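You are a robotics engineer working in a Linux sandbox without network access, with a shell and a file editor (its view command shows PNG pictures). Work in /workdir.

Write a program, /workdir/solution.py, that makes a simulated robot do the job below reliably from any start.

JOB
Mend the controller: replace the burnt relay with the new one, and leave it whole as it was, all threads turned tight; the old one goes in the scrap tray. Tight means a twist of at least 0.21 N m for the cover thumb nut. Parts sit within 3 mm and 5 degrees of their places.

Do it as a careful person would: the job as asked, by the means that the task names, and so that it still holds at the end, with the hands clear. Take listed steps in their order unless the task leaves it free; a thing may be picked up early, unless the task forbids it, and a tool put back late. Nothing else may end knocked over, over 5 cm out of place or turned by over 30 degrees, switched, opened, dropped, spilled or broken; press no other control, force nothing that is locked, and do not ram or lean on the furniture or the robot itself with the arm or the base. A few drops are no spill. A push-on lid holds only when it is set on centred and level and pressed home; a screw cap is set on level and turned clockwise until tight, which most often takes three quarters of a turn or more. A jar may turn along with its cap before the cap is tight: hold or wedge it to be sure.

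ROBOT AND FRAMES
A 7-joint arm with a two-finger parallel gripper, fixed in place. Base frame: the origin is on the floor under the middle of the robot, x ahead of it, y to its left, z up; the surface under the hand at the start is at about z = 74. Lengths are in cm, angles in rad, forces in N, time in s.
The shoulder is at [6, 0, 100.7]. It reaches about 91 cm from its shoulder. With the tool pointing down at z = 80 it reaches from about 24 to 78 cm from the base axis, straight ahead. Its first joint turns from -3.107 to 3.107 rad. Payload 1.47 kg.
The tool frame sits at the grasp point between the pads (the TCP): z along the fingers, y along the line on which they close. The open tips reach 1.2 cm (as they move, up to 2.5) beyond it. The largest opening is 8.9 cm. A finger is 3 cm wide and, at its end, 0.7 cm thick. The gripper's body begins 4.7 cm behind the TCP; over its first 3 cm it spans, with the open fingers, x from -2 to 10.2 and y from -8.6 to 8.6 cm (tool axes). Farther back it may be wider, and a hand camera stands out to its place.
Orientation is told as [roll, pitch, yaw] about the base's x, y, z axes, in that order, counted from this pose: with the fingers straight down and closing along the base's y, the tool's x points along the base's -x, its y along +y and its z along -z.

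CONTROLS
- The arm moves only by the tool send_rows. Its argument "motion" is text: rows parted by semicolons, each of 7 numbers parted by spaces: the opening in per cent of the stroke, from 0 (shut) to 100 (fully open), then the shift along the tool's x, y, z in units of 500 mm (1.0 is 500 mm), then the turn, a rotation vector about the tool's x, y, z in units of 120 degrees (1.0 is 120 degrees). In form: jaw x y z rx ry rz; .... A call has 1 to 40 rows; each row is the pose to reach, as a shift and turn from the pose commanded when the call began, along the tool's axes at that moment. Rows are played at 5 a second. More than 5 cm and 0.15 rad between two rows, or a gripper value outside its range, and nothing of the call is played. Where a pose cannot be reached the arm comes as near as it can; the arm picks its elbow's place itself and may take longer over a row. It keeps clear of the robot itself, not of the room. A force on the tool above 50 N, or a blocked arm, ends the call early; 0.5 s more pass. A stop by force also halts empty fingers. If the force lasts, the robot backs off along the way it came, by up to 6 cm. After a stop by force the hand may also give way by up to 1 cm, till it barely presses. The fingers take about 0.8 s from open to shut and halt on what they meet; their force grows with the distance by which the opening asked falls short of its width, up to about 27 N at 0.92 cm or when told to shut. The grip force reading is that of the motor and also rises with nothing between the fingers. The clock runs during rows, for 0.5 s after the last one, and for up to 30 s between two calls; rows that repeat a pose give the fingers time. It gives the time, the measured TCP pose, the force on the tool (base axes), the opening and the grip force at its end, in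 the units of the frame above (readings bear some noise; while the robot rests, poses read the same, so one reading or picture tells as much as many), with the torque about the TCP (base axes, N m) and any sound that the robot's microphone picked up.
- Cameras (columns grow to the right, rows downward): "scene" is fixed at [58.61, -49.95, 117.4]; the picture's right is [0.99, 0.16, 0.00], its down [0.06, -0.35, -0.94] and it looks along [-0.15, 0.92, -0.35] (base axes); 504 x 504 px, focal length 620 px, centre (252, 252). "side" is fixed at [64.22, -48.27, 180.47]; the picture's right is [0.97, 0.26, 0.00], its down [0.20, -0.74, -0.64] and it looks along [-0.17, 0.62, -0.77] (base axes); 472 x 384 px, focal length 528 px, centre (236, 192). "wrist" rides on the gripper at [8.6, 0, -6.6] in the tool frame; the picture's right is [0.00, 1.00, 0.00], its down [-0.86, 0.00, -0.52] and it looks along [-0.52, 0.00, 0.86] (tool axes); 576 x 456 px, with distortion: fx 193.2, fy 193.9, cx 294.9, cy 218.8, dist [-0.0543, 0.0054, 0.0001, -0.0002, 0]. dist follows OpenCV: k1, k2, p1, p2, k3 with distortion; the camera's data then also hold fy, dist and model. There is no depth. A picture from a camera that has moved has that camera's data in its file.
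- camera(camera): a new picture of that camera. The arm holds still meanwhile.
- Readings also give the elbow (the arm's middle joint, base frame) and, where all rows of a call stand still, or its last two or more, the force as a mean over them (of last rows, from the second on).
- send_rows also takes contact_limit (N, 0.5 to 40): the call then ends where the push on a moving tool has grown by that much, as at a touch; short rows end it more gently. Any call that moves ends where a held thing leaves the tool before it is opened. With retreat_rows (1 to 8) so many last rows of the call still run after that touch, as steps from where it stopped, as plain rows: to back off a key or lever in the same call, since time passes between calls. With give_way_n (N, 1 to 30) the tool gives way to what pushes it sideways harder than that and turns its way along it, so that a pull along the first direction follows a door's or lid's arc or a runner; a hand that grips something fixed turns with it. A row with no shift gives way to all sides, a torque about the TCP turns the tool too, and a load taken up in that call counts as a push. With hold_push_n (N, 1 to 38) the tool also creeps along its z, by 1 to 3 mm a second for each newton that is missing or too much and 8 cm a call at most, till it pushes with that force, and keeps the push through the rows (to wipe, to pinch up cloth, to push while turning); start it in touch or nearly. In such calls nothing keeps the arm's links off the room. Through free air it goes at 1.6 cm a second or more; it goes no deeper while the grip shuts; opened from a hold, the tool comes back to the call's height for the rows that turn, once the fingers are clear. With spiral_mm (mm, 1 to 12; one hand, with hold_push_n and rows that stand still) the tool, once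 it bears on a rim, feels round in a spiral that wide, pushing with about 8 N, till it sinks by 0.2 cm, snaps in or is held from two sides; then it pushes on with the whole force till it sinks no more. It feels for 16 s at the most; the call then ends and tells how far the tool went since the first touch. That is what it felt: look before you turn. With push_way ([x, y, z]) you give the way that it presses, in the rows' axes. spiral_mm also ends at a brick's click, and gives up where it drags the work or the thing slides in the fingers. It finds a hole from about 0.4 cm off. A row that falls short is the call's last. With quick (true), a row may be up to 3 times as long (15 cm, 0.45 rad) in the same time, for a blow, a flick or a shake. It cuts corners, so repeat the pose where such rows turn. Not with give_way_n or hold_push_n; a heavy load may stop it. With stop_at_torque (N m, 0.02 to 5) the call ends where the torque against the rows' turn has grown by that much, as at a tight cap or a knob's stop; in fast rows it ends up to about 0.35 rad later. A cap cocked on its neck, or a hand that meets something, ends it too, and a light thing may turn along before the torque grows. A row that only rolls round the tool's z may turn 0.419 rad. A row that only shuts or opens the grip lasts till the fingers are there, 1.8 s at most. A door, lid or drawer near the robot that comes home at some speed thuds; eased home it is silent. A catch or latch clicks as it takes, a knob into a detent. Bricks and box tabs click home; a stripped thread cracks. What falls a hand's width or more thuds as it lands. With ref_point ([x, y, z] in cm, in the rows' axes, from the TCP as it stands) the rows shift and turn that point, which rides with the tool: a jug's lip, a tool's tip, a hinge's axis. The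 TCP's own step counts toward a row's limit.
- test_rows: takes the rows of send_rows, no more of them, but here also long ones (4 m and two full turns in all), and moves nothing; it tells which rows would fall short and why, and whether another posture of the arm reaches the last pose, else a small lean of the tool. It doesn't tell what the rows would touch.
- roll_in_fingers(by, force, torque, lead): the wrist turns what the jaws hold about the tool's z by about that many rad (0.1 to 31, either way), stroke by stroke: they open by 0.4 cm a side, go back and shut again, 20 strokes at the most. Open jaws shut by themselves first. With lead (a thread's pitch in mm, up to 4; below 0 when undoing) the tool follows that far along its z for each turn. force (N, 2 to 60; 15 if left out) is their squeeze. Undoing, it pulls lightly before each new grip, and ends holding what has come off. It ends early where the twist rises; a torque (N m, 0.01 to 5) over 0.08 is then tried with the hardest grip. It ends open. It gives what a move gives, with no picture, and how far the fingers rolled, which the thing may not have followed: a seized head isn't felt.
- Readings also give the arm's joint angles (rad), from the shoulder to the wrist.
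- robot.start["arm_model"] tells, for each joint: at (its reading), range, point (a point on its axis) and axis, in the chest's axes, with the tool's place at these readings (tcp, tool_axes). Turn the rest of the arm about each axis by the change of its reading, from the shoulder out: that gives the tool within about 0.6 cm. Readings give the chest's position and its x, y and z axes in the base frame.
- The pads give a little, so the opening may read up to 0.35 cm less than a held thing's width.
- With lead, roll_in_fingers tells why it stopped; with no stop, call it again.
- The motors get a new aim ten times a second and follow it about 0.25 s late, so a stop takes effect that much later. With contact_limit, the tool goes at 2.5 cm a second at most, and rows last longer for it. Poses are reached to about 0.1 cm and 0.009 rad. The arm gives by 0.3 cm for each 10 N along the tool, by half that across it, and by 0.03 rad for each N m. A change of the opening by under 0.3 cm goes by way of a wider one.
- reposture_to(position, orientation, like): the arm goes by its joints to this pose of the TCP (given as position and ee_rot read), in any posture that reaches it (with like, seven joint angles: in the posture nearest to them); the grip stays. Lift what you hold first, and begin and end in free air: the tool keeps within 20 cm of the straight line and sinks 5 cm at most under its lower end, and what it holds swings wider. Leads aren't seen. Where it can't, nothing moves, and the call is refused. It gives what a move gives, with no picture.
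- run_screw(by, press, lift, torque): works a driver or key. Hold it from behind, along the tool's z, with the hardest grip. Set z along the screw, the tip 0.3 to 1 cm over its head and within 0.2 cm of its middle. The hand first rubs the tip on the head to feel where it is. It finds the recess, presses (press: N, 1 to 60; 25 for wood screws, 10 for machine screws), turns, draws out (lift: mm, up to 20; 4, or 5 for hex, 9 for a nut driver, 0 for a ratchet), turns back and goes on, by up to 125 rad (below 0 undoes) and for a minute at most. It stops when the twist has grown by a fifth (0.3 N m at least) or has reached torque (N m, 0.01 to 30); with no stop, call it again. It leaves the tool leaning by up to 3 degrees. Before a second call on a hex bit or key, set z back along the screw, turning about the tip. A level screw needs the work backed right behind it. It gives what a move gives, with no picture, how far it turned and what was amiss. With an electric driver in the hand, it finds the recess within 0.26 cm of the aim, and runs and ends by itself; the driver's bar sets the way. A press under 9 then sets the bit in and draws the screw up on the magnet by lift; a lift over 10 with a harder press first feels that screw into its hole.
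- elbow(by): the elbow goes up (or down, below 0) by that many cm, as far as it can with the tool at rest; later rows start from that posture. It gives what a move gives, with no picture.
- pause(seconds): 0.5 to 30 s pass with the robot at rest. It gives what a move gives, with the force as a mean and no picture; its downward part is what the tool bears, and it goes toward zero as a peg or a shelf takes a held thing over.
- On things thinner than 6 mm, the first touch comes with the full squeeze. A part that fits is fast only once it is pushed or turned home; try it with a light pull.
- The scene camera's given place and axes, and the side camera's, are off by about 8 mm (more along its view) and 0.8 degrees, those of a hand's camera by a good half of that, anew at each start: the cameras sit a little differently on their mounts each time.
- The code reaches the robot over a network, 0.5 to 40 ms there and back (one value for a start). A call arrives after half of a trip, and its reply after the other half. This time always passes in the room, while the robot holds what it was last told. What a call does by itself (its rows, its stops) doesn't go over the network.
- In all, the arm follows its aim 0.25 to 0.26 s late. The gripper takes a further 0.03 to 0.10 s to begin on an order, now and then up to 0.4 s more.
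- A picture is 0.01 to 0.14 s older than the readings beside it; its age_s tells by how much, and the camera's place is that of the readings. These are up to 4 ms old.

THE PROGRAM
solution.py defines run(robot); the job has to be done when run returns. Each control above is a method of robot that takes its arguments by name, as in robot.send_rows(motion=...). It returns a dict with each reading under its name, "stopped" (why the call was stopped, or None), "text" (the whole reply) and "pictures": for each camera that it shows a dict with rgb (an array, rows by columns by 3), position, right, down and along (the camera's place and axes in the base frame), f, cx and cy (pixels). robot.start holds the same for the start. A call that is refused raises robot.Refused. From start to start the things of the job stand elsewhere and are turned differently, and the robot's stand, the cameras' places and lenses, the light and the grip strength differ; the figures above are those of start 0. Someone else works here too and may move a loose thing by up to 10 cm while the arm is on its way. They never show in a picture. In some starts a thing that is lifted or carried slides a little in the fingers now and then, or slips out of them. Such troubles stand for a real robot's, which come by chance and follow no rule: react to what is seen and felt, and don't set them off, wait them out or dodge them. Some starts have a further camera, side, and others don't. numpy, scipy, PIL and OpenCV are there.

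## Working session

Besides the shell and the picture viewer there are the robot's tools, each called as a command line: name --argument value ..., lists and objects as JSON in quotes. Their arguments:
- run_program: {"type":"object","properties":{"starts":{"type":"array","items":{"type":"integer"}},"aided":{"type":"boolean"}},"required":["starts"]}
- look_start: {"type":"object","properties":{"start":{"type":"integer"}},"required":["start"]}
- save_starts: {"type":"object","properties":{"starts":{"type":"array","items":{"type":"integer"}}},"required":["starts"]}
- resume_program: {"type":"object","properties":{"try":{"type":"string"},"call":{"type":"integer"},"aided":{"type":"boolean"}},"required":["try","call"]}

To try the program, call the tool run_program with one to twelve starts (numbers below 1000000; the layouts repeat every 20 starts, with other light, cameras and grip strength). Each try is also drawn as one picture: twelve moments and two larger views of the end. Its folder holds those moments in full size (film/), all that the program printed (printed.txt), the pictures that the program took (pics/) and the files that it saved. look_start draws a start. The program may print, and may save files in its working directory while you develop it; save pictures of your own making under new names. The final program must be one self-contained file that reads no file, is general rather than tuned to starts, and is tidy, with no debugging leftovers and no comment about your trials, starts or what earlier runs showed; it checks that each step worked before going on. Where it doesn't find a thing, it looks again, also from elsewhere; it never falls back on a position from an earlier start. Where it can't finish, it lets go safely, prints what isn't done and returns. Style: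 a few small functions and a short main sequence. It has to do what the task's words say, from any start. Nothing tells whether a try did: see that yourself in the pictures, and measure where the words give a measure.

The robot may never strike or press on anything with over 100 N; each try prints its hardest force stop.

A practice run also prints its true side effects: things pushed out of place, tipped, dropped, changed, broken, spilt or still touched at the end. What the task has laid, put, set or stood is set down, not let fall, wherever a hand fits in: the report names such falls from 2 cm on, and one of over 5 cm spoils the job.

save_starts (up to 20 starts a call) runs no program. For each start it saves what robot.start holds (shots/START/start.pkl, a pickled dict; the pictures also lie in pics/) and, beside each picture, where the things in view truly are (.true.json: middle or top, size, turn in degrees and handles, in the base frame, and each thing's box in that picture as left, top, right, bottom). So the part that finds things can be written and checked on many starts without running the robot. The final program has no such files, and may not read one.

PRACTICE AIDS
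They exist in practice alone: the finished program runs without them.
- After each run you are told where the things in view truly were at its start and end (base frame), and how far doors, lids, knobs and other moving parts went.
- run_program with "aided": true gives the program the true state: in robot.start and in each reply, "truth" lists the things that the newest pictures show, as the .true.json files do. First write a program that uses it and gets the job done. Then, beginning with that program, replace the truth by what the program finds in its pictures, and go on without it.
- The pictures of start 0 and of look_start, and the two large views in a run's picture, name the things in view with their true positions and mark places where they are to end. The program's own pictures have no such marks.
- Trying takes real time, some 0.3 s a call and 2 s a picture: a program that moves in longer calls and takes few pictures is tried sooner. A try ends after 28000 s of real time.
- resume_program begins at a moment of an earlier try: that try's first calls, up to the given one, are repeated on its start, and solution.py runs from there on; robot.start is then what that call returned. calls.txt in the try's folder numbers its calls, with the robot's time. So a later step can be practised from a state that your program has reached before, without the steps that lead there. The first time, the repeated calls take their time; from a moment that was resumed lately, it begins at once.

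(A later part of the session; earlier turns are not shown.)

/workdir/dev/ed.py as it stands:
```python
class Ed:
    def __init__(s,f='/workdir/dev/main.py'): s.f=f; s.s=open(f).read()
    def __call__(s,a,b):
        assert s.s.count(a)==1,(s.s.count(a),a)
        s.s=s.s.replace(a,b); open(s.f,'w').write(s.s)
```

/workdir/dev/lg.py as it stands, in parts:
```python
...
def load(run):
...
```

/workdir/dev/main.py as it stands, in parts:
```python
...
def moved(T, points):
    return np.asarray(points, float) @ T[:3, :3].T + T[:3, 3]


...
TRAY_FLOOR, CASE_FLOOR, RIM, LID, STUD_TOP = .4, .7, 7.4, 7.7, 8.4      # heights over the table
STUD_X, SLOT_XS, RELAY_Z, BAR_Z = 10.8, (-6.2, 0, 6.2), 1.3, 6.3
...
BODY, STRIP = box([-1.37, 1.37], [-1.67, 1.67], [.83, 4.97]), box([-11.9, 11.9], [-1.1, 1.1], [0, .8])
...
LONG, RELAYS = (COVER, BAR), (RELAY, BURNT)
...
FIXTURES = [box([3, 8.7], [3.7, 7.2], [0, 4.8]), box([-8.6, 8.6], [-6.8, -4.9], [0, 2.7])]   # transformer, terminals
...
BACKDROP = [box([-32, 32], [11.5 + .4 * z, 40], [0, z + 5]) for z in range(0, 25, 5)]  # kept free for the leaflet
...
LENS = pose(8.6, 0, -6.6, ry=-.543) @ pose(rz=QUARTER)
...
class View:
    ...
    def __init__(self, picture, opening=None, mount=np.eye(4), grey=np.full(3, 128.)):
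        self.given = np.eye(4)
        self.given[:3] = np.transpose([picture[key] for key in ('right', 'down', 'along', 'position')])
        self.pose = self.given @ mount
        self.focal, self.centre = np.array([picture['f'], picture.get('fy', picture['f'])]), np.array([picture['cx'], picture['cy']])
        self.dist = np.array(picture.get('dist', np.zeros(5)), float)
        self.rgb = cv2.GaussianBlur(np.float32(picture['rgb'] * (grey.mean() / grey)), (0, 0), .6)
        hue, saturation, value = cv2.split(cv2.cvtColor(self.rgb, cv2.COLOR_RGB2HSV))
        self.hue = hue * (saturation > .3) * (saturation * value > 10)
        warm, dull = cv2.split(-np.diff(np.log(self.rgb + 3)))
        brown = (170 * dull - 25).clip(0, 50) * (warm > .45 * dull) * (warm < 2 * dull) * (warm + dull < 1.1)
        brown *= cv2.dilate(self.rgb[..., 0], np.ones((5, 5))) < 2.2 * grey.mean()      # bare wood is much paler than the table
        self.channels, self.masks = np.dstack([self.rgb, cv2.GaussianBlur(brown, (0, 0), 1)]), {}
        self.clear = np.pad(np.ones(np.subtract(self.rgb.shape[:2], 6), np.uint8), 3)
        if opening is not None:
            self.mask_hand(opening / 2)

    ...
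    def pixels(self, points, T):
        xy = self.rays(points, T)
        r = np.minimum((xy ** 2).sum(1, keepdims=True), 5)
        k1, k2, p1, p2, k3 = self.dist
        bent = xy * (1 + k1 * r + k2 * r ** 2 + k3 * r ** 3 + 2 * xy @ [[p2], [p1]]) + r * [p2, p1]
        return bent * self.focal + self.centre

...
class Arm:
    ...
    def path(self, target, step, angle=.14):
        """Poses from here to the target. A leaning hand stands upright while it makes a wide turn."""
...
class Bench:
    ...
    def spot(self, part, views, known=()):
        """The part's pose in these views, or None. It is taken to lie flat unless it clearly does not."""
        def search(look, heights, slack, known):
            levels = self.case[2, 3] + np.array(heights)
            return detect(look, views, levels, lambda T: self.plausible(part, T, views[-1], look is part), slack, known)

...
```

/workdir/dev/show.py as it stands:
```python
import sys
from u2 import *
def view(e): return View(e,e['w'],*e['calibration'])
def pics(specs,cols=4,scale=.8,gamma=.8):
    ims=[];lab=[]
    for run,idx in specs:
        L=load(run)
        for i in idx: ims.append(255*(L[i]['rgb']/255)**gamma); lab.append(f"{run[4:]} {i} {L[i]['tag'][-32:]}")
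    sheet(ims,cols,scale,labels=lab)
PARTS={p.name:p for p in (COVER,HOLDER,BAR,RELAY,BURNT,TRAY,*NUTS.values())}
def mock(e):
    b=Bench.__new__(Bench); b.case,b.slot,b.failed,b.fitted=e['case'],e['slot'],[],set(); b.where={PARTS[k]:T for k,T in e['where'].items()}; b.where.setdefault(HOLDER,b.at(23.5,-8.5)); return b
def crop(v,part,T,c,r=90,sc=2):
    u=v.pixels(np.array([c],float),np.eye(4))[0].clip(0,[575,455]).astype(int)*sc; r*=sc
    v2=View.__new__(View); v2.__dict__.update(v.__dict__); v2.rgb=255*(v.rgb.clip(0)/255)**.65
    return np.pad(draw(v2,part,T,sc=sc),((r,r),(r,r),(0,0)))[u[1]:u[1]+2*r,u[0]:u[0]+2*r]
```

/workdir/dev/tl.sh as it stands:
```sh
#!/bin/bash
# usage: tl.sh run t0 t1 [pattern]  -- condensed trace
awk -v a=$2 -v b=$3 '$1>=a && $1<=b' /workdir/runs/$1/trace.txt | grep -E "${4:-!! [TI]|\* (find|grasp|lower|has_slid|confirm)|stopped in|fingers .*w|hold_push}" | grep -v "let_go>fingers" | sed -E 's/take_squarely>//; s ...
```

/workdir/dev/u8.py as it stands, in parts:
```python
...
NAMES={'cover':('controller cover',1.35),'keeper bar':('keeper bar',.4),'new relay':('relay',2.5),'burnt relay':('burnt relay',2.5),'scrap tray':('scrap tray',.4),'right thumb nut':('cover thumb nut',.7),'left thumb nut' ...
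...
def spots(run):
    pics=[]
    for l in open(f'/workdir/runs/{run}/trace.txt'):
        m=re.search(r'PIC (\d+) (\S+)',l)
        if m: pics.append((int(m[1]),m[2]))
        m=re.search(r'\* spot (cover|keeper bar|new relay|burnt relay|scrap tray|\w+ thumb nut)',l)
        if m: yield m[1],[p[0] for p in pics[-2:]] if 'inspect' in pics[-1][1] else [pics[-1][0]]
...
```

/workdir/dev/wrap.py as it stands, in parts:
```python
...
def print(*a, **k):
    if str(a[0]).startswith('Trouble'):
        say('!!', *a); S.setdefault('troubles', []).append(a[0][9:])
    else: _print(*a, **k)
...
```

```bash
cd /workdir/dev; export OMP_NUM_THREADS=1; python drops.py $(cd ../runs; ls -d 023_*); echo; grep -c "" /dev/null; for s in 61 63; do echo == $s; ./tl.sh 023_start$s 380 1100 | cut -c1-130 | head -70; done
```

```text
60 new relay [ 0  0 12] -> (array([-1. ,  0.1,  4.6]), 68) ok 0 110 [42]
60 new relay [  6 -11  16] -> (array([  2.7, -17.8,   1.4]), 90) ok 0 35 [65]
60 new relay [ 4 -9 14] -> (array([ 4.1, -8.3,  8.8]), 90) ok 0 49 [70]
61 new relay [ 1 -2 16] -> (array([-8.1,  5.1,  2.3]), 90) ok 2 138 [41]
61 new relay [ 3 -7 14] -> (array([ 3.8, -4.6,  3.3]), 109) ok 0 116 [62]
61 new relay [  6 -12  17] -> (array([ 23.4, -13.7, -72.7]), 90) ? 3 9999 [215]
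62 new relay [  5 -11  16] -> (array([ 16.5, -39.9, -67.7]), 90) ? 9 9999 [41]
63 new relay [  5 -11  17] -> (array([-3.9, -0.3,  3.9]), 0) ok 0 46 [78]
63 new relay [  6 -13  14] -> (array([-3.9, -0.3,  3.9]), 0) ok 0 57 [84]
64 new relay [ 0  0 16] -> (array([-2.6,  5.7,  3.2]), 180) ok 0 50 [44]
64 new relay [ 0  0 13] -> (array([ 0. , -0. ,  5.8]), 180) ok 0 32 [50]
64 new relay [  6 -13  16] -> (array([ -0.1, -15.5,   1.7]), 90) ok 0 53 [52]
65 new relay [ 4 -9 16] -> (array([ 104.1, -138.1,  -72.3]), 90) ? 10 9999 [45]
66 new relay [ 3 -6 16] -> (array([ 1.3, -4.3,  3.2]), 89) ok 0 45 [49]
66 new relay [ 2 -2 16] -> (array([0.8, 0.3, 4.8]), 112) ok 2 194 [53]
66 new relay [  6 -16  13] -> (array([  8.8, -17.7,   1.6]), 90) ok 1 76 [85]
67 new relay [ 1 -2 16] -> (array([ 3.3, -4.3,  3.3]), 61) ok 0 89 [41]
67 new relay [  6 -11  16] -> (array([  7. , -15.4,   1.7]), 90) ok 0 34 [52]
67 new relay [ 0  0 14] -> (array([ 7.2, -4. ,  3.4]), 91) ? 7 9999 [57]
68 new relay [ 2 -4 16] -> (array([ 3.3, -3.6,  3.3]), 70) ok 0 35 [43]
68 new relay [ 0  0 14] -> (array([0.3, 0.4, 4.7]), 66) ok 0 31 [58]
68 new relay [ 4 -7 16] -> (array([ 4.3, -4.2,  3.3]), 90) ok 3 482 [60]
69 new relay [ 1 -4 16] -> (array([-3.7, -4.1,  3.3]), 88) ok 0 42 [45]
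69 new relay [ 0 -2 15] -> (array([ 6.3, -3.7,  3.6]), 12) ok 1 282 [51]
69 new relay [ 0  0 11] -> (array([-0. ,  0. ,  4.7]), 10) ok 0 39 [114]
70 new relay [  5 -11  16] -> (array([ -1.5, -30.9,   1.4]), 90) ? 9 9999 [41]
78 new relay [  5 -11  15] -> (array([  5.7, -12. ,   1.7]), 90) ok 1 87 [45]
78 new relay [ 0 -2 13] -> (array([-1.3, -4.6,  4.4]), 74) ok 0 47 [59]
78 new relay [ 0  0 13] -> (array([-1.4,  0.4,  4.7]), 90) ok 1 174 [63]

0
== 61
 381.3 grasp>fingers [ 0.01 -0.01 6.37 -0.01 -0. -0. ] w 3.39 
 381.3 * grasp burnt held [-0.03 0. -5.07 0. 0. -0. ] 
 388.3 * has_slid False [0.43 0.49] burnt held [-0.03 0. -5.07 0. 0. -0. ] ERR [-0.06 -0.01 0.01] yaw -0.1 tilt 0/1 
 390.1 * has_slid False [0.45 0.49] burnt held [-0.03 0. -5.07 0. 0. -0. ] ERR [-0.01 -0.08 0.01] yaw -0.6 tilt 0/1 
 396.3 put>lower>rise>move [25.05 5.97 5.48 -0. -0.01 0.78] w 3.39 ['stopped in row 15
 396.3 * lower 0.01 
 402.1 * confirm True burnt [25.1 5.97 0.4 0. -0. 0.7 ] ERR [ 0.03 -0.02 -0. ] yaw -5.0 tilt 0/0 
 406.4 * find scrap tray [24.98 5.99 0. 0. 0. 3.14] ERR [-0.1 -0.01 0. ] yaw -0.1 tilt 0/None 
 414.2 * find new [35.68 -7.73 0. 0. 0. 0.68] ERR [0.02 0. 0. ] yaw 1.1 tilt 0/0 
 423.4 grasp>fingers [35.66 -7.72 5.05 -0. 0. -2.46] w 3.39 
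 423.4 * grasp new held [-0.01 -0. -5.05 0. -0. -3.14] 
 425.5 !! TAKEN new
 437.6 !! INJECTED DROP new [ 1.15 -2.22 15.76]
 498.6 * find new [-10.61 4.89 2.37 1.18 1.25 1.25] ERR [-0.02 -0.09 -0.03] yaw 0.1 tilt 90/90 
 514.1 grasp>move [-8.11 5.1 8.51 0. 0. 1.62] w 6.62 ['stopped in row 8
 514.1 !! Trouble: something is in the way of the new
 528.5 * find new [-10.62 4.92 2.37 1.19 1.25 1.25] ERR [-0.03 -0.06 -0.03] yaw -0.1 tilt 90/90 
 540.9 grasp>move [-8.21 5.47 9.72 0. -0. 0.05] w 4.3 ['stopped in row 6
 540.9 !! Trouble: something is in the way of the new
 552.4 * find new [-10.61 4.9 2.37 1.19 1.24 1.24] ERR [-0.02 -0.09 -0.03] yaw -0.2 tilt 90/90 
 573.1 grasp>fingers [-7.68 5.05 5.22 -0. 0.01 1.62] w 4.99 
 573.1 * grasp new held [ 0.01 2.48 -2.85 1.57 -0. 0. ] 
 575.2 !! TAKEN new
 581.3 travel>move [ 3.74 -9.96 15.25 0.01 0. -0.78] w 0.0 ['stopped in row 19: the held thing left the tool; the commanded pose i
 581.3 !! Trouble: it slipped out of the fingers
 603.3 * find new [ -7.24 -14.79 1.67 1.55 -0.32 -0.32] ERR [-0.06 0.08 -0.03] yaw 0.4 tilt 90/90 
 614.6 grasp>fingers [ -8.26 -17.03 3.37 -0. 0. 2.73] w 4.99 
 614.6 * grasp new held [-0.03 -2.48 -1.7 -0. 2.22 2.22] 
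 616.7 !! TAKEN new
 625.5 !! INJECTED DROP new [ 3.31 -7.22 14.22]
 659.9 * find new [ 1.72 -2.69 1.84 0.3 1.11 -0.6 ] ERR [-0.26 0.61 -0.49] yaw 45.6 tilt 65/109 
 672.7 grasp>fingers [ 3.82 -3.84 7.1 0. 0. -1.57] w 4.05 
 672.7 * grasp new held [ 0.14 -2.49 -4.2 -1.3 1.05 1.05] 
 674.1 lift>rise>move [ 3.73 -3.98 7.76 0. 0. -1.57] w 0.01 ['stopped in row 5: the held thing left the tool; the commanded pose i
 674.1 !! Trouble: it slipped out of the fingers
 726.6 * find new [ 5.24 -5.99 4.86 -0.86 -1.85 -0.51] ERR [0.16 0.14 0.41] yaw 38.2 tilt 115/107 
 739.7 grasp>fingers [ 3.41 -4.32 6.27 -0. 0. -1.57] w 5.08 
 739.7 * grasp new held [ 2.24 -0. -1.39 -0. -2.01 -0. ] 
 741.8 !! TAKEN new
 747.9 travel>move [-1.3 0.08 15.58 0.54 0. -3.09] w 0.0 ['stopped in row 17: the held thing left the tool; the commanded pose is 
 747.9 !! Trouble: it slipped out of the fingers
 939.0 !! Trouble: the new is not to be seen
 1091.5 !! Trouble: the new is not to be seen
== 63
 381.3 grasp>fingers [-0.03 0.02 6.31 0. 0. 0. ] w 3.39 
 381.3 * grasp burnt held [ 0.05 -0. -5.01 -0. -0. 0. ] 
 388.3 * has_slid False [0.59 0.69] burnt held [ 0.05 -0. -5.01 -0. -0. 0. ] ERR [ 0.06 0.09 -0.02] yaw -0.3 tilt 0/0 
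 390.1 * has_slid False [0.67 0.74] burnt held [ 0.05 -0. -5.01 -0. -0. 0. ] ERR [ 0.04 0.12 -0.01] yaw 0.2 tilt 0/1 
 397.1 put>lower>rise>move [24.86 5.94 5.41 -0. 0. 0.79] w 3.39 ['stopped in row 13
 397.1 * lower 0.0 
 402.8 * confirm True burnt [24.79 5.82 0.4 0. -0. 0.77] ERR [-0.08 -0.1 0. ] yaw -1.0 tilt 0/0 
 406.9 * find scrap tray [24.96 6. 0. 0. 0. -0. ] ERR [ 0.09 -0.05 0. ] yaw -0.0 tilt 0/None 
 413.2 * find new [ 28.14 -14.64 -0. 0. 0. 1.74] ERR [ 0.04 -0.05 -0. ] yaw 0.7 tilt 0/0 
 424.1 !! Trouble: the new has moved
 441.1 * find new [ 33.93 -11.33 0. 0. 0. 1.67] ERR [ 0.09 -0.05 0. ] yaw 0.7 tilt 0/0 
 456.7 grasp>fingers [ 33.94 -11.27 5.09 -0. -0. -1.47] w 3.4 
 456.7 * grasp new held [ 0.04 0. -5.09 -0. -0. -3.14] 
 458.9 !! TAKEN new
 471.2 travel>move [ 0.14 -0.02 15.89 -0.01 -0. -0. ] w 0.01 ['stopped in row 14: the held thing left the tool; the commanded pose
 544.8 * find new [-11.36 -6.85 3.55 -1.53 -1.58 -1.86] ERR [ 0.11 -0.05 -0.01] yaw 2.8 tilt 98/100 
 565.5 grasp>fingers [-11.04 -4.84 5.89 -0. 0.01 -1.57] w 4.04 
 565.5 * grasp new held [ 2.32 -0. -1.89 0. -1.9 -0. ] 
 567.7 !! Trouble: it slipped out of the fingers
 635.2 * find new [ 9.33 -0.31 1.45 -0.12 -0.18 0.05] ERR [ 0.49 -0.24 0.1 ] yaw 0.4 tilt 12/0 
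 650.9 grasp>fingers [ 8.82 0.45 7.48 0. -0.18 -3.1 ] w 3.51 
 650.9 * grasp new held [-0.48 0. -6.07 -0.28 0. -3.13] 
 653.0 !! TAKEN new
 663.2 !! INJECTED DROP new [ 5.38 -11.12 17. ]
 693.2 * find new [ -5.99 -21.91 1.37 -0.62 1.48 0.62] ERR [ 0.06 -0.06 -0.03] yaw -8.6 tilt 90/90 
 706.6 grasp>fingers [ -4.22 -20.19 2.83 0. 0.01 0.79] w 3.44 
 706.6 * grasp new held [-2.45 -0. -1.47 -0. 1.56 0. ] 
 708.8 !! TAKEN new
 719.6 !! INJECTED DROP new [ 5.68 -13.03 13.56]
 764.2 * find new [ 1.6 -14.43 1.37 -0.65 1.47 0.65] ERR [ 0.02 -0.02 -0.03] yaw -2.7 tilt 90/90 
 774.7 grasp>fingers [ 2.75 -13.2 3.99 -0. -0. -2.31] w 3.41 
 774.7 * grasp new held [ 1.68 -0. -2.62 -2.22 0. 2.22] 
 782.1 * has_slid False [0.82 0.87] new held [ 1.68 -0. -2.62 -2.22 0. 2.22] ERR [ 0. 0.06 -0.03] yaw 1.4 tilt 90/90 
 789.7 stand_up>put>lower>rise>move [ 6.07 -14.29 3.98 0. -0.01 2.35] w 3.41 ['stopped in row 14
 789.7 * lower -0.01 
 800.5 * find new [ 4.95 -13.14 1.37 0.62 1.48 -0.62] ERR [-0. -0.09 -0.03] yaw 0.7 tilt 90/90 
 820.7 stand_up>grasp>fingers [ 8.36 -16.61 3.11 0.39 0.91 -0.74] w 3.41 
 820.7 * grasp new held [-1.34 0. -4.99 0. 0.61 0. ] 
 832.6 * has_slid False [0.66 0.74] new held [-1.34 0. -4.99 0. 0.61 0. ] ERR [-0.03 0.07 0.05] yaw -0.2 tilt 0/0 
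 838.9 stand_up>put>lower>rise>move [ 8.18 -16.12 4.94 0.71 -0.3 2.27] w 3.41 ['stopped in row 13
 838.9 * lower 0.07 
 849.0 * find new [ 7.05 -14.99 0. 0. -0. 2.35] ERR [ 0.01 -0.06 0. ] yaw 0.5 tilt 0/0 
 859.2 grasp>fingers [ 7.07 -14.94 5.03 0. -0. 2.35] w 3.43 
 859.2 * grasp new held [-0.03 0. -5.03 0. 0. -0. ] 
 865.5 * has_slid True [0.44 0.72] new held [ 0.11 0.08 -5.29 -0. -0.03 0.02] ERR [ 0.02 -0.14 -0.12] yaw 0.6 tilt 2/0 
 868.1 * has_slid False [0.72 0.72] new held [ 0.11 0.08 -5.29 -0. -0.03 0.02] ERR [-0.03 -0.06 -0.08] yaw 0.6 tilt 0/2 
 880.9 seat>lower>rise>move [ 0.02 0.08 7.72 -0.04 0.01 3.13] w 3.43 ['stopped in row 9
 880.9 * lower 1.12 
 880.9 * has_slid False [0.66 0.67] new held [ 0.11 0.08 -5.29 -0. -0.03 0.02] ERR [-0.03 -0.12 -0.08] yaw 0.6 tilt 0/2 
 898.3 seat {'hold_push_n': 20, 'spiral_mm': 4} [ 0.13 0.26 7.72 -0.05 -0.01 3.14] w 3.43 ['the tool went since the first touch: [
 903.3 * has_slid False [0.71 0.71] new held [ 0.11 0.08 -5.29 -0. -0.03 0.02] ERR [-0.02 -0.08 -0.09] yaw 1.0 tilt 0/2 
 910.4 seat>lower>rise>move [-0.06 0.06 7.69 -0.05 0. 3.13] w 3.43 ['stopped in row 8
 910.4 * lower 1.09 
 910.4 * has_slid False [0.66 0.66] new held [ 0.11 0.08 -5.29 -0. -0.03 0.02] ERR [-0.04 -0.08 -0.11] yaw 0.6 tilt 0/2 
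 918.1 seat {'hold_push_n': 20, 'spiral_mm': 4} [ 0.31 -0.22 7.7 0.02 -0.01 3.14] w 3.43 ['the tool went since the first touch: [0
 923.1 * has_slid False [0.71 0.72] new held [ 0.11 0.08 -5.29 -0. -0.03 0.02] ERR [-0.04 -0.09 -0.08] yaw 0.7 tilt 0/2 
 936.0 seat>lower>rise>move [-0.05 0.03 7.71 -0.04 -0. 3.13] w 3.43 ['stopped in row 8
 936.0 * lower 1.11 
 936.0 * has_slid False [0.65 0.66] new held [ 0.11 0.08 -5.29 -0. -0.03 0.02] ERR [-0.03 -0.1 -0.09] yaw 0.7 tilt 0/2 
 953.3 seat {'hold_push_n': 20, 'spiral_mm': 4} [ 0.15 0.05 7.65 -0.04 -0.01 3.14] w 3.43 ['the tool went since the first touch: [
 958.5 * has_slid False [0.76 0.76] new held [ 0.11 0.08 -5.29 -0. -0.03 0.02] ERR [-0.02 -0.15 -0.11] yaw 0.9 tilt 0/2 
 965.8 seat>lower>rise>move [-0.09 -0.01 7.68 -0.04 -0.01 3.12] w 3.43 ['stopped in row 9
 965.8 * lower 1.08 
 965.8 * has_slid False [0.66 0.68] new held [ 0.11 0.08 -5.29 -0. -0.03 0.02] ERR [ 0. -0.06 -0.12] yaw 1.4 tilt 0/2 
 983.2 seat {'hold_push_n': 20, 'spiral_mm': 4} [ 0.19 0.09 7.67 -0.03 -0.01 3.14] w 3.43 ['the tool went since the first touch: [
 985.5 !! Trouble: the new does not go into its seat
 990.6 * has_slid True [0.75 0.94] new held [ 0.12 0.07 -5.2 -0. 0.02 -0. ] ERR [ 0.08 -0.09 -0.06] yaw -0.4 tilt 3/2 
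 992.4 * has_slid False [0.91 0.91] new held [ 0.12 0.07 -5.2 -0. 0.02 -0. ] ERR [ 0.02 -0.13 -0.01] yaw -0.5 tilt 0/1 
 998.5 lay_aside>put>lower>rise>move [ 6.87 -14.87 5.18 -0.01 -0.01 -1.57] w 3.43 ['stopped in row 14
 998.5 * lower -0.02 
```

```bash
cd /workdir/dev; export OMP_NUM_THREADS=1; cat slips.py; for r in 023_start61:747 023_start67:0 023_start68:0 023_start69:0; do echo; echo $r; grep -E "INJECTED|PIC|spot new|Trouble" ../runs/${r%:*}/trace.txt | grep -E "INJECTED|Trouble" | cut -c1-100; done
```

```text
import glob,re,sys
n=0
for f in sorted(glob.glob('/workdir/runs/01[2-9]_*/trace.txt')+glob.glob('/workdir/runs/0[2-9][0-9]_*/trace.txt')):
    lines=open(f).read().split('\n'); step=''; tl=None; held=False; inj=False; prev=0
    for l in lines:
        if '=====' in l and 'OK' not in l: step=l.split('=====')[1].split('ERR')[0]
        if 'INJECTED' in l: inj=True
        m=re.match(r'\s*([\d.]+)\s+(\S+).*?\[([-\d. ]+)\] F.* w ([\d.]+) q',l)
        if not m: continue
        t,who,p,w=float(m[1]),m[2],[float(x) for x in m[3].split()],float(m[4])
        if 'lift' in who and not held: held=True; tl=prev; p0=pp; inj=False; n+=1
        if held and 'fingers' in who: held=False
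        if held and w<.5:
            held=False
            if not inj: print(f[14:-10],step.strip(),who[-22:],'t %.1f-%.1f'%(prev-tl,t-tl),'from',[round(x) for x in p0[:3]],'seen at',[round(x) for x in p[:3]],re.findall(r'row (\d+)',l)[:1])
        prev,pp=t,p
print(n,'lifts')

023_start61:747
  437.6 !! INJECTED DROP new relay [ 1.15 -2.22 15.76]
  514.1 !! Trouble: something is in the way of the new relay
  540.9 !! Trouble: something is in the way of the new relay
  581.3 !! Trouble: it slipped out of the fingers
  625.5 !! INJECTED DROP new relay [ 3.31 -7.22 14.22]
  674.1 !! Trouble: it slipped out of the fingers
  747.9 !! Trouble: it slipped out of the fingers
  939.0 !! Trouble: the new relay is not to be seen
 1091.5 !! Trouble: the new relay is not to be seen
 1239.9 !! Trouble: the new relay is not to be seen
 1324.0 !! INJECTED DROP new relay [  5.85 -11.68  16.7 ]
 1468.6 !! Trouble: the new relay is not to be seen
 1666.6 !! Trouble: the new relay is not to be seen
 1823.7 !! Trouble: the new relay is not to be seen

023_start67:0
  434.3 !! INJECTED DROP new relay [ 0.94 -2.17 15.84]
  532.1 !! INJECTED DROP new relay [  5.56 -11.25  15.72]
  572.0 !! INJECTED DROP new relay [ 0.   -0.35 14.17]
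  754.2 !! Trouble: the new relay is not to be seen
  920.4 !! Trouble: the new relay is not to be seen
 1077.3 !! Trouble: the new relay is not to be seen
 1233.5 !! Trouble: the new relay is not to be seen
 1429.3 !! Trouble: the new relay is not to be seen
 1616.5 !! Trouble: the new relay is not to be seen
 1826.5 !! Trouble: the new relay is not to be seen

023_start68:0
  444.3 !! INJECTED DROP new relay [ 1.74 -3.73 15.83]
  479.3 !! Trouble: it slipped out of the fingers
  575.8 !! INJECTED DROP new relay [ 0.32 -0.31 13.8 ]
  616.1 !! INJECTED DROP new relay [ 3.55 -6.92 15.8 ]
  755.1 !! Trouble: the new relay is not to be seen
  904.9 !! Trouble: the new relay is not to be seen
 1045.5 !! Trouble: the new relay is not to be seen
 1104.9 !! Trouble: the new relay has swung round in the fingers
 1111.0 !! Trouble: the new relay has swung round in the fingers
 1112.7 !! Trouble: the new relay has swung round in the fingers

023_start69:0
  438.4 !! INJECTED DROP new relay [ 1.17 -4.27 15.91]
  488.9 !! INJECTED DROP new relay [ 0.03 -2.18 15.3 ]
  698.1 !! Trouble: the new relay is not to be seen
  778.2 !! INJECTED DROP new relay [ 0.03 -0.47 10.89]
```

```bash
cd /workdir/dev; export OMP_NUM_THREADS=1; cat > a.py <<'E'
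from show import *
for run,t0,t1 in (('023_start61',747,1200),('023_start67',0,0),('023_start68',0,0),('023_start69',0,0)):
    L=load(run); last=None
    for i,e in enumerate(L):
        if e['t']<420: continue
        ts=[t for t in e['truth'] if t['name']=='relay' and abs(abs(moved(inv(e['case']),t['centre'])[0])-6.2)+abs(moved(inv(e['case']),t['centre'])[1])>.3]
        if ts:
            p=moved(inv(e['case']),ts[0]['centre'])
            if last is None or norm(p-last)>.5: print(run,i,round(e['t']),p.round(1),ts[0]['tilt'],e['tag'][-30:])
            last=p
E
python a.py
```

```text
023_start61 40 422 [35.7 -7.7  2.4] 0 redrop>take>grasp>look
023_start61 41 451 [-8.1  5.1  2.3] 90 p>take>grasp>find>inspect>look
023_start61 57 596 [ -8.2 -17.2   1.6] 90 p>take>grasp>find>inspect>look
023_start61 62 640 [ 3.8 -4.6  3.3] 109 p>take>grasp>find>inspect>look
023_start61 77 761 [ 3.6 -3.5  3.9] 142 sp>find>inspect>look_from>look
023_start61 215 1338 [ 23.4 -13.7 -72.7] 90 in>measure_case>look_from>look
023_start67 40 425 [  7.5 -13.9   2.5] 0 redrop>take>grasp>look
023_start67 41 451 [ 3.3 -4.3  3.3] 61 sp>find>inspect>look_from>look
023_start67 52 545 [  7.  -15.4   1.7] 90 p>take>grasp>find>inspect>look
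023_start67 57 586 [ 7.2 -4.   3.4] 91 in>measure_case>look_from>look
023_start68 38 421 [  5.3 -14.9   2.5] 0 scrap>find>inspect>look
023_start68 43 462 [ 3.3 -3.6  3.3] 70 sp>find>inspect>look_from>look
023_start68 58 589 [0.3 0.4 4.7] 66 sp>find>inspect>look_from>look
023_start68 60 630 [ 4.3 -4.2  3.3] 90 in>measure_case>look_from>look
023_start68 189 1105 [  6.6 -14.4  12.6] 79 and_up>put>carry>has_slid>look
023_start68 190 1111 [  7.6 -15.3   8.8] 79 _aside>put>carry>has_slid>look
023_start68 191 1113 [  7.6 -15.2   5. ] 79 _aside>put>carry>has_slid>look
023_start68 192 1127 [  7.8 -15.2   1.4] 90 in>measure_case>look_from>look
023_start68 197 1155 [  6.6 -14.7  10.5] 90 and_up>put>carry>has_slid>look
023_start68 198 1172 [  6.7 -14.8   1.4] 90 p>take>grasp>find>inspect>look
023_start68 201 1199 [  7.1 -15.    7.1] 0 and_up>put>carry>has_slid>look
023_start68 202 1222 [  7.1 -15.    2.5] 0 y>take>grasp>find>inspect>look
023_start68 205 1239 [-0.  -0.  13.3] 0 ug_in>seat>carry>has_slid>look
023_start68 206 1245 [-0.  -0.   4.5] 0 plug_in>seat>has_slid>look
023_start69 44 425 [  8.2 -15.    2.5] 0 redrop>take>grasp>look
023_start69 45 451 [-3.7 -4.1  3.3] 88 p>take>grasp>find>inspect>look
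023_start69 51 504 [ 6.3 -3.7  3.6] 12 p>take>grasp>find>inspect>look
023_start69 114 792 [-0.   0.   4.7] 10 in>measure_case>look_from>look
023_start69 118 822 [  4.1 -14.9  13.3] 1 _aside>put>carry>has_slid>look
023_start69 119 839 [  4.1 -14.9   2.5] 0 y>take>grasp>find>inspect>look
023_start69 122 857 [-0.1  0.1 13.3] 0 ug_in>seat>carry>has_slid>look
023_start69 123 863 [-0.   0.   4.5] 1 plug_in>seat>has_slid>look
```

```bash
cd /workdir/dev; export OMP_NUM_THREADS=1; python slips.py | grep -v redrop | cut -c1-150; python slips.py | grep -c redrop; cat > a.py <<'E'
from show import *
pics([('023_start67',[57,58,59,60]),('023_start68',[60,61,62,63]),('023_start61',[77,78,79,80])],4,.8)
E
python a.py
```

```text
013_start0 put_back ['keeper bar', 6.3] carry>travel>rise>move t 2.1-3.8 from [-34, -13, 3] seen at [-33, -13, 12] []
013_start6 screw_on [-1] carry>travel>rise>move t 2.1-4.1 from [-11, -14, 3] seen at [-11, -14, 14] []
015_start1 take_off ['left thumb nut'] >put>carry>travel>move t 2.1-4.2 from [-11, 0, 12] seen at [-11, -14, 14] []
015_start12 take_off ['keeper bar'] >put>carry>travel>move t 3.2-7.0 from [2, 0, 9] seen at [-30, -14, 12] []
015_start16 put_back ['keeper bar', 6.3] seat>carry>travel>move t 4.0-6.0 from [-33, -14, 3] seen at [-20, -8, 13] ['8']
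015_start17 scrap [] carry>travel>move t 3.7-6.4 from [0, 0, 6] seen at [22, 5, 15] ['12']
015_start19 take_off ['keeper bar'] take>lift>rise>move t 0.0-2.1 from [-1, 0, 9] seen at [-1, 0, 12] ['8']
016_start17 take_off ['left thumb nut'] y_aside>put>lower>move t 5.7-8.2 from [-11, 0, 12] seen at [-11, -14, 10] ['8']
016_start17 take_off ['keeper bar'] y_aside>put>lower>move t 7.0-11.4 from [-2, 0, 9] seen at [-34, -13, 8] ['9']
017_start0 put_back ['keeper bar', 6.3] carry>travel>rise>move t 2.1-3.9 from [-34, -13, 3] seen at [-34, -13, 12] []
017_start0 put_back ['keeper bar', 6.3] carry>travel>rise>move t 41.6-45.4 from [-31, -13, 3] seen at [2, 1, 22] ['5']
017_start1 plug_in [] seat>lower>move t 7.8-10.9 from [36, -8, 5] seen at [0, 0, 10] ['9']
017_start1 plug_in [] >put>carry>travel>move t 4.0-8.7 from [7, -15, 4] seen at [7, -15, 13] ['20']
017_start1 plug_in [] >put>carry>travel>move t 3.9-6.7 from [7, -15, 3] seen at [7, -15, 13] ['12']
017_start1 plug_in [] carry>travel>rise>move t 2.2-4.1 from [5, -15, 4] seen at [5, -15, 15] []
017_start16 plug_in [] seat>carry>travel>move t 23.5-24.7 from [36, 5, 5] seen at [0, 0, 15] []
017_start19 take_off ['keeper bar'] >put>carry>travel>move t 3.3-5.4 from [-1, 0, 9] seen at [-16, -6, 12] ['8']
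017_start3 screw_on [1] _nut>carry>travel>move t 4.0-5.9 from [-3, -14, 3] seen at [1, -10, 14] ['7']
017_start3 screw_on [1] >put>carry>travel>move t 4.0-6.1 from [-1, -11, 3] seen at [-4, -15, 14] []
017_start5 screw_on [-1] carry>travel>rise>move t 2.1-4.0 from [-11, -14, 3] seen at [-11, -14, 14] ['7']
019_start20 put_back ['keeper bar', 6.3] carry>travel>rise>move t 2.1-4.2 from [-33, -14, 3] seen at [-33, -13, 12] ['6']
019_start20 put_back ['keeper bar', 6.3] y_aside>put>lower>move t 5.0-8.9 from [-34, -13, 3] seen at [-34, -14, 9] ['8']
019_start20 put_back ['keeper bar', 6.3] carry>travel>rise>move t 2.2-4.1 from [-34, -13, 3] seen at [-34, -13, 12] ['6']
019_start21 put_back ['keeper bar', 6.3] ly>take>lift>rise>move t 0.0-2.2 from [-34, -13, 3] seen at [-34, -13, 5] ['8']
019_start21 put_back ['keeper bar', 6.3] carry>travel>rise>move t 2.1-4.3 from [-33, -14, 3] seen at [-34, -14, 12] ['6']
019_start21 put_back ['keeper bar', 6.3] ly>take>lift>rise>move t 0.0-2.2 from [-30, -13, 3] seen at [-30, -13, 5] []
019_start21 put_back ['keeper bar', 6.3] carry>travel>rise>move t 2.2-4.4 from [-25, -15, 3] seen at [-25, -16, 12] ['6']
019_start21 put_back ['keeper bar', 6.3] carry>travel>rise>move t 2.1-4.2 from [-38, -14, 3] seen at [-38, -14, 12] ['6']
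019_start23 take_off ['cover'] >put>carry>travel>move t 3.3-5.6 from [0, 0, 10] seen at [-19, 0, 14] ['9']
019_start23 put_back ['keeper bar', 6.3] y_aside>put>lower>move t 5.0-9.7 from [-33, -14, 3] seen at [-34, -14, 8] ['10']
019_start23 put_back ['keeper bar', 6.3] carry>travel>rise>move t 2.1-4.3 from [-34, -13, 3] seen at [-34, -14, 12] ['6']
019_start23 put_back ['keeper bar', 6.3] carry>travel>rise>move t 2.1-4.2 from [-34, -13, 3] seen at [-34, -13, 12] ['6']
019_start23 put_back ['keeper bar', 6.3] y_aside>put>lower>move t 5.0-10.7 from [-34, -13, 3] seen at [-33, -14, 5] []
019_start23 put_back ['keeper bar', 6.3] aside>put>lower>settle t 11.8-13.0 from [-34, -13, 3] seen at [-34, -13, 5] []
019_start24 put_back ['keeper bar', 6.3] ly>take>lift>rise>move t 0.0-2.0 from [-34, -13, 3] seen at [-34, -13, 5] ['8']
019_start24 put_back ['keeper bar', 6.3] >put>carry>travel>move t 3.9-5.0 from [-34, -13, 3] seen at [-33, -13, 12] []
019_start24 put_back ['keeper bar', 6.3] carry>travel>rise>move t 2.1-4.0 from [-34, -13, 3] seen at [-34, -13, 12] ['6']
019_start24 put_back ['keeper bar', 6.3] de>put>lower>rise>move t 12.8-15.7 from [-34, -14, 3] seen at [-34, -13, 3] ['12']
019_start24 put_back ['keeper bar', 6.3] ly>take>lift>rise>move t 0.0-2.4 from [-33, -13, 3] seen at [-33, -13, 5] ['8']
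019_start28 put_back ['keeper bar', 6.3] ly>take>lift>rise>move t 0.0-2.3 from [-34, -13, 3] seen at [-33, -13, 5] ['8']
019_start28 put_back ['keeper bar', 6.3] carry>travel>rise>move t 2.1-4.1 from [-34, -13, 3] seen at [-34, -13, 12] ['6']
019_start28 put_back ['keeper bar', 6.3] carry>travel>rise>move t 2.1-4.3 from [-34, -13, 3] seen at [-34, -14, 12] ['6']
019_start28 put_back ['keeper bar', 6.3] aside>put>lower>settle t 11.9-13.0 from [-34, -13, 3] seen at [-34, -14, 5] []
019_start36 take_off ['right thumb nut'] >put>carry>travel>move t 3.3-5.8 from [11, 0, 12] seen at [-3, -14, 15] []
019_start36 put_back ['keeper bar', 6.3] carry>travel>rise>move t 2.1-3.9 from [-34, -13, 3] seen at [-34, -13, 12] []
019_start36 put_back ['keeper bar', 6.3] de>put>lower>rise>move t 14.0-16.7 from [-34, -14, 3] seen at [-34, -13, 3] ['11']
021_start32 take_off ['keeper bar'] >put>carry>travel>move t 3.2-5.2 from [2, 0, 9] seen at [-12, -6, 12] ['8']
021_start37 take_off ['right thumb nut'] >put>carry>travel>move t 3.3-5.9 from [11, 0, 12] seen at [-3, -14, 15] []
021_start42 take_off ['keeper bar'] de>put>lower>rise>move t 13.2-15.9 from [-1, 0, 9] seen at [-34, -13, 3] ['11']
021_start43 take_off ['keeper bar'] take>lift>rise>move t 0.0-2.1 from [-2, 0, 9] seen at [-1, 0, 11] []
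022_start48 put_back ['cover', 7.4] carry>travel>rise>move t 2.1-4.4 from [-30, 0, 3] seen at [-30, 0, 14] ['7']
022_start52 take_off ['keeper bar'] take>lift>rise>move t 0.0-2.1 from [-10, -7, 4] seen at [-10, -7, 6] []
023_start64 take_off ['keeper bar'] take>lift>rise>move t 0.0-2.3 from [-1, 0, 9] seen at [-2, 0, 12] ['8']
023_start66 take_off ['right thumb nut'] y_aside>put>lower>move t 5.8-10.7 from [11, 0, 12] seen at [-3, -14, 6] []
023_start66 take_off ['right thumb nut'] >put>carry>travel>move t 3.7-5.2 from [-3, -14, 3] seen at [-3, -14, 9] []
1382 lifts
10
```

View /tmp/m.png

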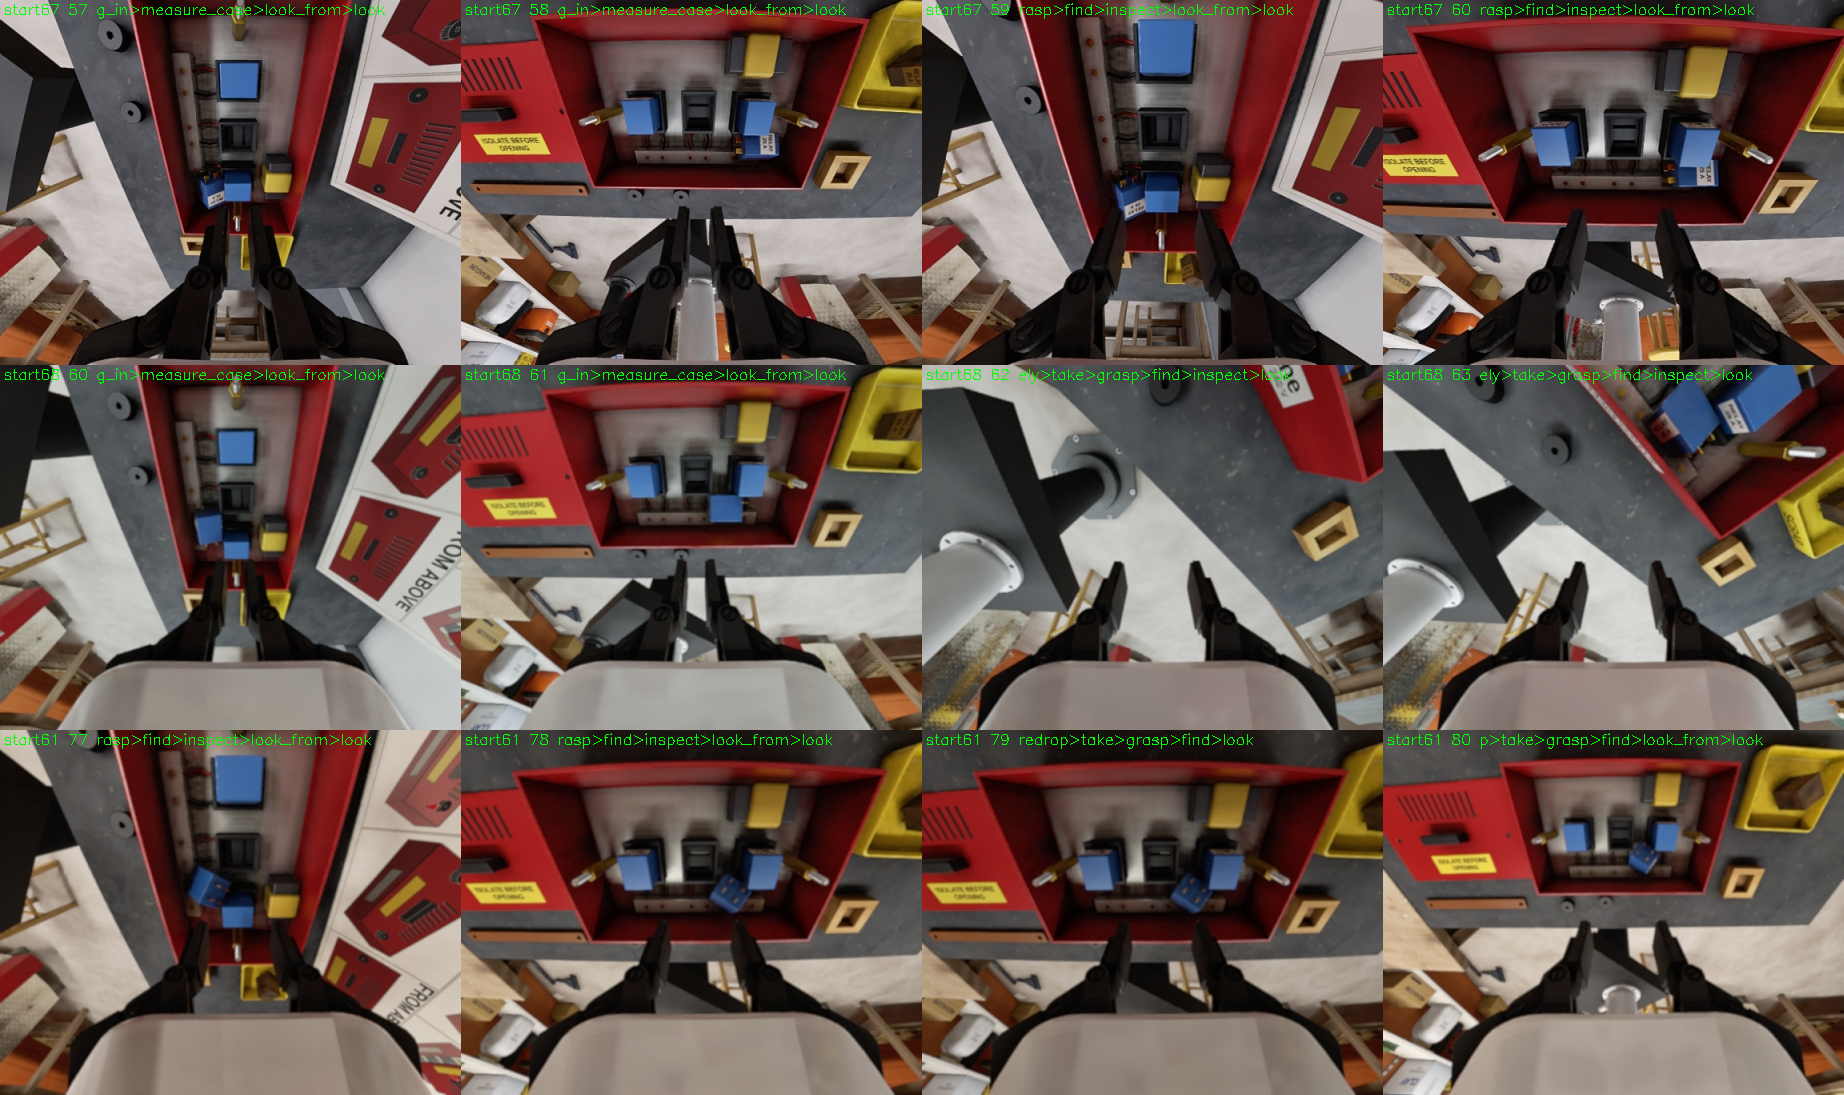

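```bash
cd /workdir/dev; cat bench.py; cat bshow.py; cat u8.py | head -30; ls *.pkl
```

```text
# two-view relay fits after drops against truth; each distinct resting pose once or twice
from u8 import *
from multiprocessing import Pool
import os
def cases(run):
    L=load(run); out=[]; seen=[]
    for name,idx in spots(run):
        if 'relay' not in name or len(idx)<2: continue
        e=L[idx[-1]]; T=e['where'].get(name)
        if T is None: continue
        ts=[t for t in e['truth'] if t['name']==NAMES[name][0]]
        ts=[t for t in ts if name!='new relay' or abs(abs(moved(inv(e['case']),t['centre'])[0])-6.2)+abs(moved(inv(e['case']),t['centre'])[1])>.3]
        if not ts or norm((ts[0]['centre']-moved(T,[0,0,2.5]))[:2])>3: continue
        c=np.array(ts[0]['centre']); p=moved(inv(e['case']),c)
        if ts[0]['tilt']<1 and abs(p[2]-2.5)<.15: continue
        if sum(norm(c-s)<.3 for s in seen)>=1: continue
        seen.append(c); out.append((run,name,idx,ts[0],[L[i] for i in idx]))
    return out
V_=os.environ.get('V','')
if 'L' in V_: BURNT.patches[1:1]=[(c,PALE*float(os.environ.get('K',1))) for c,_ in LABELS]
if 'T' in V_: BURNT.lit=True
def job(a):
    run,name,idx,t,E=a; e=E[-1]; b=mock(e); V=[view(x) for x in E]; part=PARTS[name]; t0=time.time()
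    T=b.spot(part,V,[b.where[part]]); p=moved(inv(e['case']),t['centre'])
    if T is None: return run,name,idx,p,t['tilt'],9,99,time.time()-t0,None
    return run,name,idx,p,t['tilt'],norm(moved(T,[0,0,2.5])-t['centre']),abs(np.degrees(np.arccos(T[2,2].clip(-1,1)))-t['tilt']),time.time()-t0,T
if __name__=='__main__':
    if not os.path.exists('/tmp/cases.pkl') or 'new' in sys.argv:
        runs=sorted(os.path.basename(d) for d in glob.glob('/workdir/runs/0*_start*') if os.path.exists(d+'/log.pkl') and os.path.basename(d)[:3] in ('016','017') or os.path.basename(d)[:3]>='021' and os.path.exists(d+'/log.pkl'))
        pickle.dump(sum(Pool(2).map(cases,runs),[]),open('/tmp/cases.pkl','wb'))
    C=pickle.load(open('/tmp/cases.pkl','rb'))
    C=[c for c in C if all(norm(np.subtract(t['centre'][:2],c[4][-1]['case'][:2,3]))<.5 for t in c[4][-1]['truth'] if t['name']=='kiln controller')]
    R=Pool(2).map(job,C,1); pickle.dump((C,R),open('/tmp/res.pkl','wb'))
    bad=[r for r in R if r[5]>.95 or 17<r[6]<163]
    print(len(R),'cases; bad',len(bad),'none',sum(r[5]==9 for r in R),'mean t',np.mean([r[7] for r in R]).round(1))
    for r in bad: print(r[0],r[1][:3],r[2][-1],r[3].round(1),r[4],'err %.1f %d'%r[5:7])
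from bench import *
C,R=pickle.load(open('/tmp/res.pkl','rb')); ims=[]; lab=[]
for c,r in zip(C,R):
    if r[5]>.95 or 17<r[6]<163:
        for e in c[4]: ims.append(crop(view(e),PARTS[c[1]],r[8],c[3]['centre'],52,2)); lab.append(f'{c[0][1:3]}_{c[0][9:]} {c[2][-1]}')
sheet(ims[:36],6,1,labels=lab[:36])
# re-evaluates every logged spot() against truth
from show import *
NAMES={'cover':('controller cover',1.35),'keeper bar':('keeper bar',.4),'new relay':('relay',2.5),'burnt relay':('burnt relay',2.5),'scrap tray':('scrap tray',.4),'right thumb nut':('cover thumb nut',.7),'left thumb nut':('cover thumb nut',.7)}
import re
def spots(run):
    pics=[]
    for l in open(f'/workdir/runs/{run}/trace.txt'):
        m=re.search(r'PIC (\d+) (\S+)',l)
        if m: pics.append((int(m[1]),m[2]))
        m=re.search(r'\* spot (cover|keeper bar|new relay|burnt relay|scrap tray|\w+ thumb nut)',l)
        if m: yield m[1],[p[0] for p in pics[-2:]] if 'inspect' in pics[-1][1] else [pics[-1][0]]
def check(run,only=None,limit=99,verbose=False):
    L=load(run); out=[]; seen=set()
    for name,idx in spots(run):
        if only and only not in name or (name,tuple(idx)) in seen or sum(o[0]==name for o in out)>=limit: continue
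        seen.add((name,tuple(idx)))
        e=L[idx[-1]]; b=mock(e); V=[view(L[i]) for i in idx]; part=PARTS[name]; t0=time.time()
        T=b.spot(part,V,[b.where[part]]*(len(idx)>1) if part in b.where else ()); dt=time.time()-t0
        tn,h=NAMES[name]
        if T is None: out.append((name,run,idx,None,0,0,dt,T)); continue
        c=moved(T,[0,0,h]); t=tr(e,tn,c); look=part.look(T) if hasattr(part,'look') else part
        out.append((name,run,idx,norm(c-t.get('centre',t.get('top'))) if t else 99,refine(look,T,V,FLAT*.01,.2)[1],np.mean([v.stands_out(look,T) for v in V]),dt,T))
    return out
if __name__=='__main__':
    from multiprocessing import Pool
    from functools import partial
    res=sum(Pool(2).map(partial(check,only=sys.argv[1].strip('-') or None,limit=int(sys.argv[2])),sys.argv[3:]),[])
    for name in NAMES:
        r=[x for x in res if x[0]==name]; ok=np.array([x[3:7] for x in r if x[3] is not None and x[3]<.6])
        if len(ok): print(name,len(ok),'err',ok[:,0].max().round(2),'score',np.percentile(ok[:,1],[0,50]).round(2),'out',np.percentile(ok[:,2],[0,50]).round(2),'t',ok[:,3].max().round(1))
mounts.pkl
```

```bash
cd /workdir/dev; export OMP_NUM_THREADS=1; cat > e.py <<'E'
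from ed import Ed
sub=Ed()
sub('''            uv = self.pixels(corners * [1, side, 1], self.given @ inv(LENS))
            cv2.fillConvexPoly(self.clear, cv2.convexHull(np.int32(uv.round())), 0)
''','''            self.hide(corners * [1, side, 1], self.given @ inv(LENS))

    def hull(self, corners, T):
        return cv2.convexHull(np.int32(self.pixels(corners, T).round().clip(-9999, 9999)))

    def hide(self, corners, T):
        """Leaves a known thing out of the search."""
        cv2.fillConvexPoly(self.clear, self.hull(corners, T), 0)
        self.masks = {}
''')
sub('''        hull = cv2.convexHull(np.int32(self.pixels(part.patches[0][0], T).round().clip(-999, 999)))
''','''        hull = self.hull(part.patches[0][0], T)
''')
sub("(.4 if part.span > 10 else .75)","(.4 if part.span > 10 else SHARE)")
sub("QUARTER = np.pi / 2\n","QUARTER = np.pi / 2\nimport os; SHARE = float(os.environ.get('SHARE', .75)); HIDE = os.environ.get('HIDE', '')\n")
sub('''        floors = [0, TRAY_FLOOR, CASE_FLOOR] if part in RELAYS''','''        for view, block in itertools.product(views, self.neighbours() if part.name[0] in HIDE else ()):
            view.hide(block, self.case)
        floors = [0, TRAY_FLOOR, CASE_FLOOR] if part in RELAYS''')
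sub('''    def picture(self):''','''    def neighbours(self):
        """The blocks of the relays that stay in the case."""
        return [BODY * [1.06, 1.06, 1] + [x, 0, RELAY_Z + .1] for x in SLOT_XS if x != self.slot]

    def picture(self):''')
sub('''        relays = [BODY + [x, 0, RELAY_Z] for x in SLOT_XS if x != self.slot]
''','')
sub("WALLS + FIXTURES + relays + BACKDROP","WALLS + FIXTURES + self.neighbours() + BACKDROP")
E
python e.py; cat > bench2.py <<'E'
# relays lying in the case: sightings from all kinds of view
from u8 import *
from multiprocessing import Pool
import os
def cases(run):
    L=load(run); out=[]; seen=[]
    for name,idx in spots(run):
        if 'relay' not in name: continue
        e=L[idx[-1]]
        if e['slot'] is None: continue
        ts=[t for t in e['truth'] if t['name']==NAMES[name][0]]
        ts=[t for t in ts if name!='new relay' or abs(abs(moved(inv(e['case']),t['centre'])[0])-6.2)+abs(moved(inv(e['case']),t['centre'])[1])>.3]
        if not ts or not all(norm(np.subtract(t['centre'][:2],e['case'][:2,3]))<.5 for t in e['truth'] if t['name']=='kiln controller'): continue
        c=np.array(ts[0]['centre']); p=moved(inv(e['case']),c); cam=moved(inv(e['case']),e['position'])
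        if abs(p[0])>13 or abs(p[1])>8 or norm((cam-p)[:2])>16 or abs(cam[0])>14 or cam[1]<-8.5: continue
        if sum(norm(c-s)<.3 and n==len(idx) for s,n in seen)>=2: continue
        seen.append((c,len(idx))); out.append((run,name,idx,ts[0],[L[i] for i in idx]))
    return out
def job(a):
    run,name,idx,t,E=a; e=E[-1]; b=mock(e); V=[view(x) for x in E]; part=PARTS[name]; t0=time.time()
    T=b.spot(part,V,[b.where[part]]*(len(V)>1)); p=moved(inv(e['case']),t['centre'])
    if T is None: return run,name,idx,p,t['tilt'],9,99,time.time()-t0,None
    return run,name,idx,p,t['tilt'],norm(moved(T,[0,0,2.5])-t['centre']),abs(np.degrees(np.arccos(T[2,2].clip(-1,1)))-t['tilt']),time.time()-t0,T
def isbad(r): return (r[5]>.95 or 17<r[6]<163) if len(r[2])>1 else r[5]>3
if __name__=='__main__':
    if not os.path.exists('/tmp/cases2.pkl') or 'new' in sys.argv:
        runs=sorted(os.path.basename(d) for d in glob.glob('/workdir/runs/0*_start*') if os.path.exists(d+'/log.pkl') and (os.path.basename(d)[:3] in ('016','017') or os.path.basename(d)[:3]>='021'))
        pickle.dump(sum(Pool(2).map(cases,runs),[]),open('/tmp/cases2.pkl','wb'))
    C=[c for c in pickle.load(open('/tmp/cases2.pkl','rb')) if c[1][0] in sys.argv[1]]
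    R=Pool(2).map(job,C,1); pickle.dump((C,R),open(f'/tmp/res_{sys.argv[2]}.pkl','wb'))
    for n in (1,2):
        S=[r for r in R if len(r[2])==n]; print(n,'views:',len(S),'cases; bad',sum(map(isbad,S)),'none',sum(r[5]==9 for r in S),'mean t',np.mean([r[7] for r in S]).round(1))
E
time python bench2.py n a
```

```text
1 views: 31 cases; bad 22 none 21 mean t 2.7
2 views: 50 cases; bad 26 none 23 mean t 4.6
real	3m21.590s
user	6m11.532s
sys	0m18.257s
```

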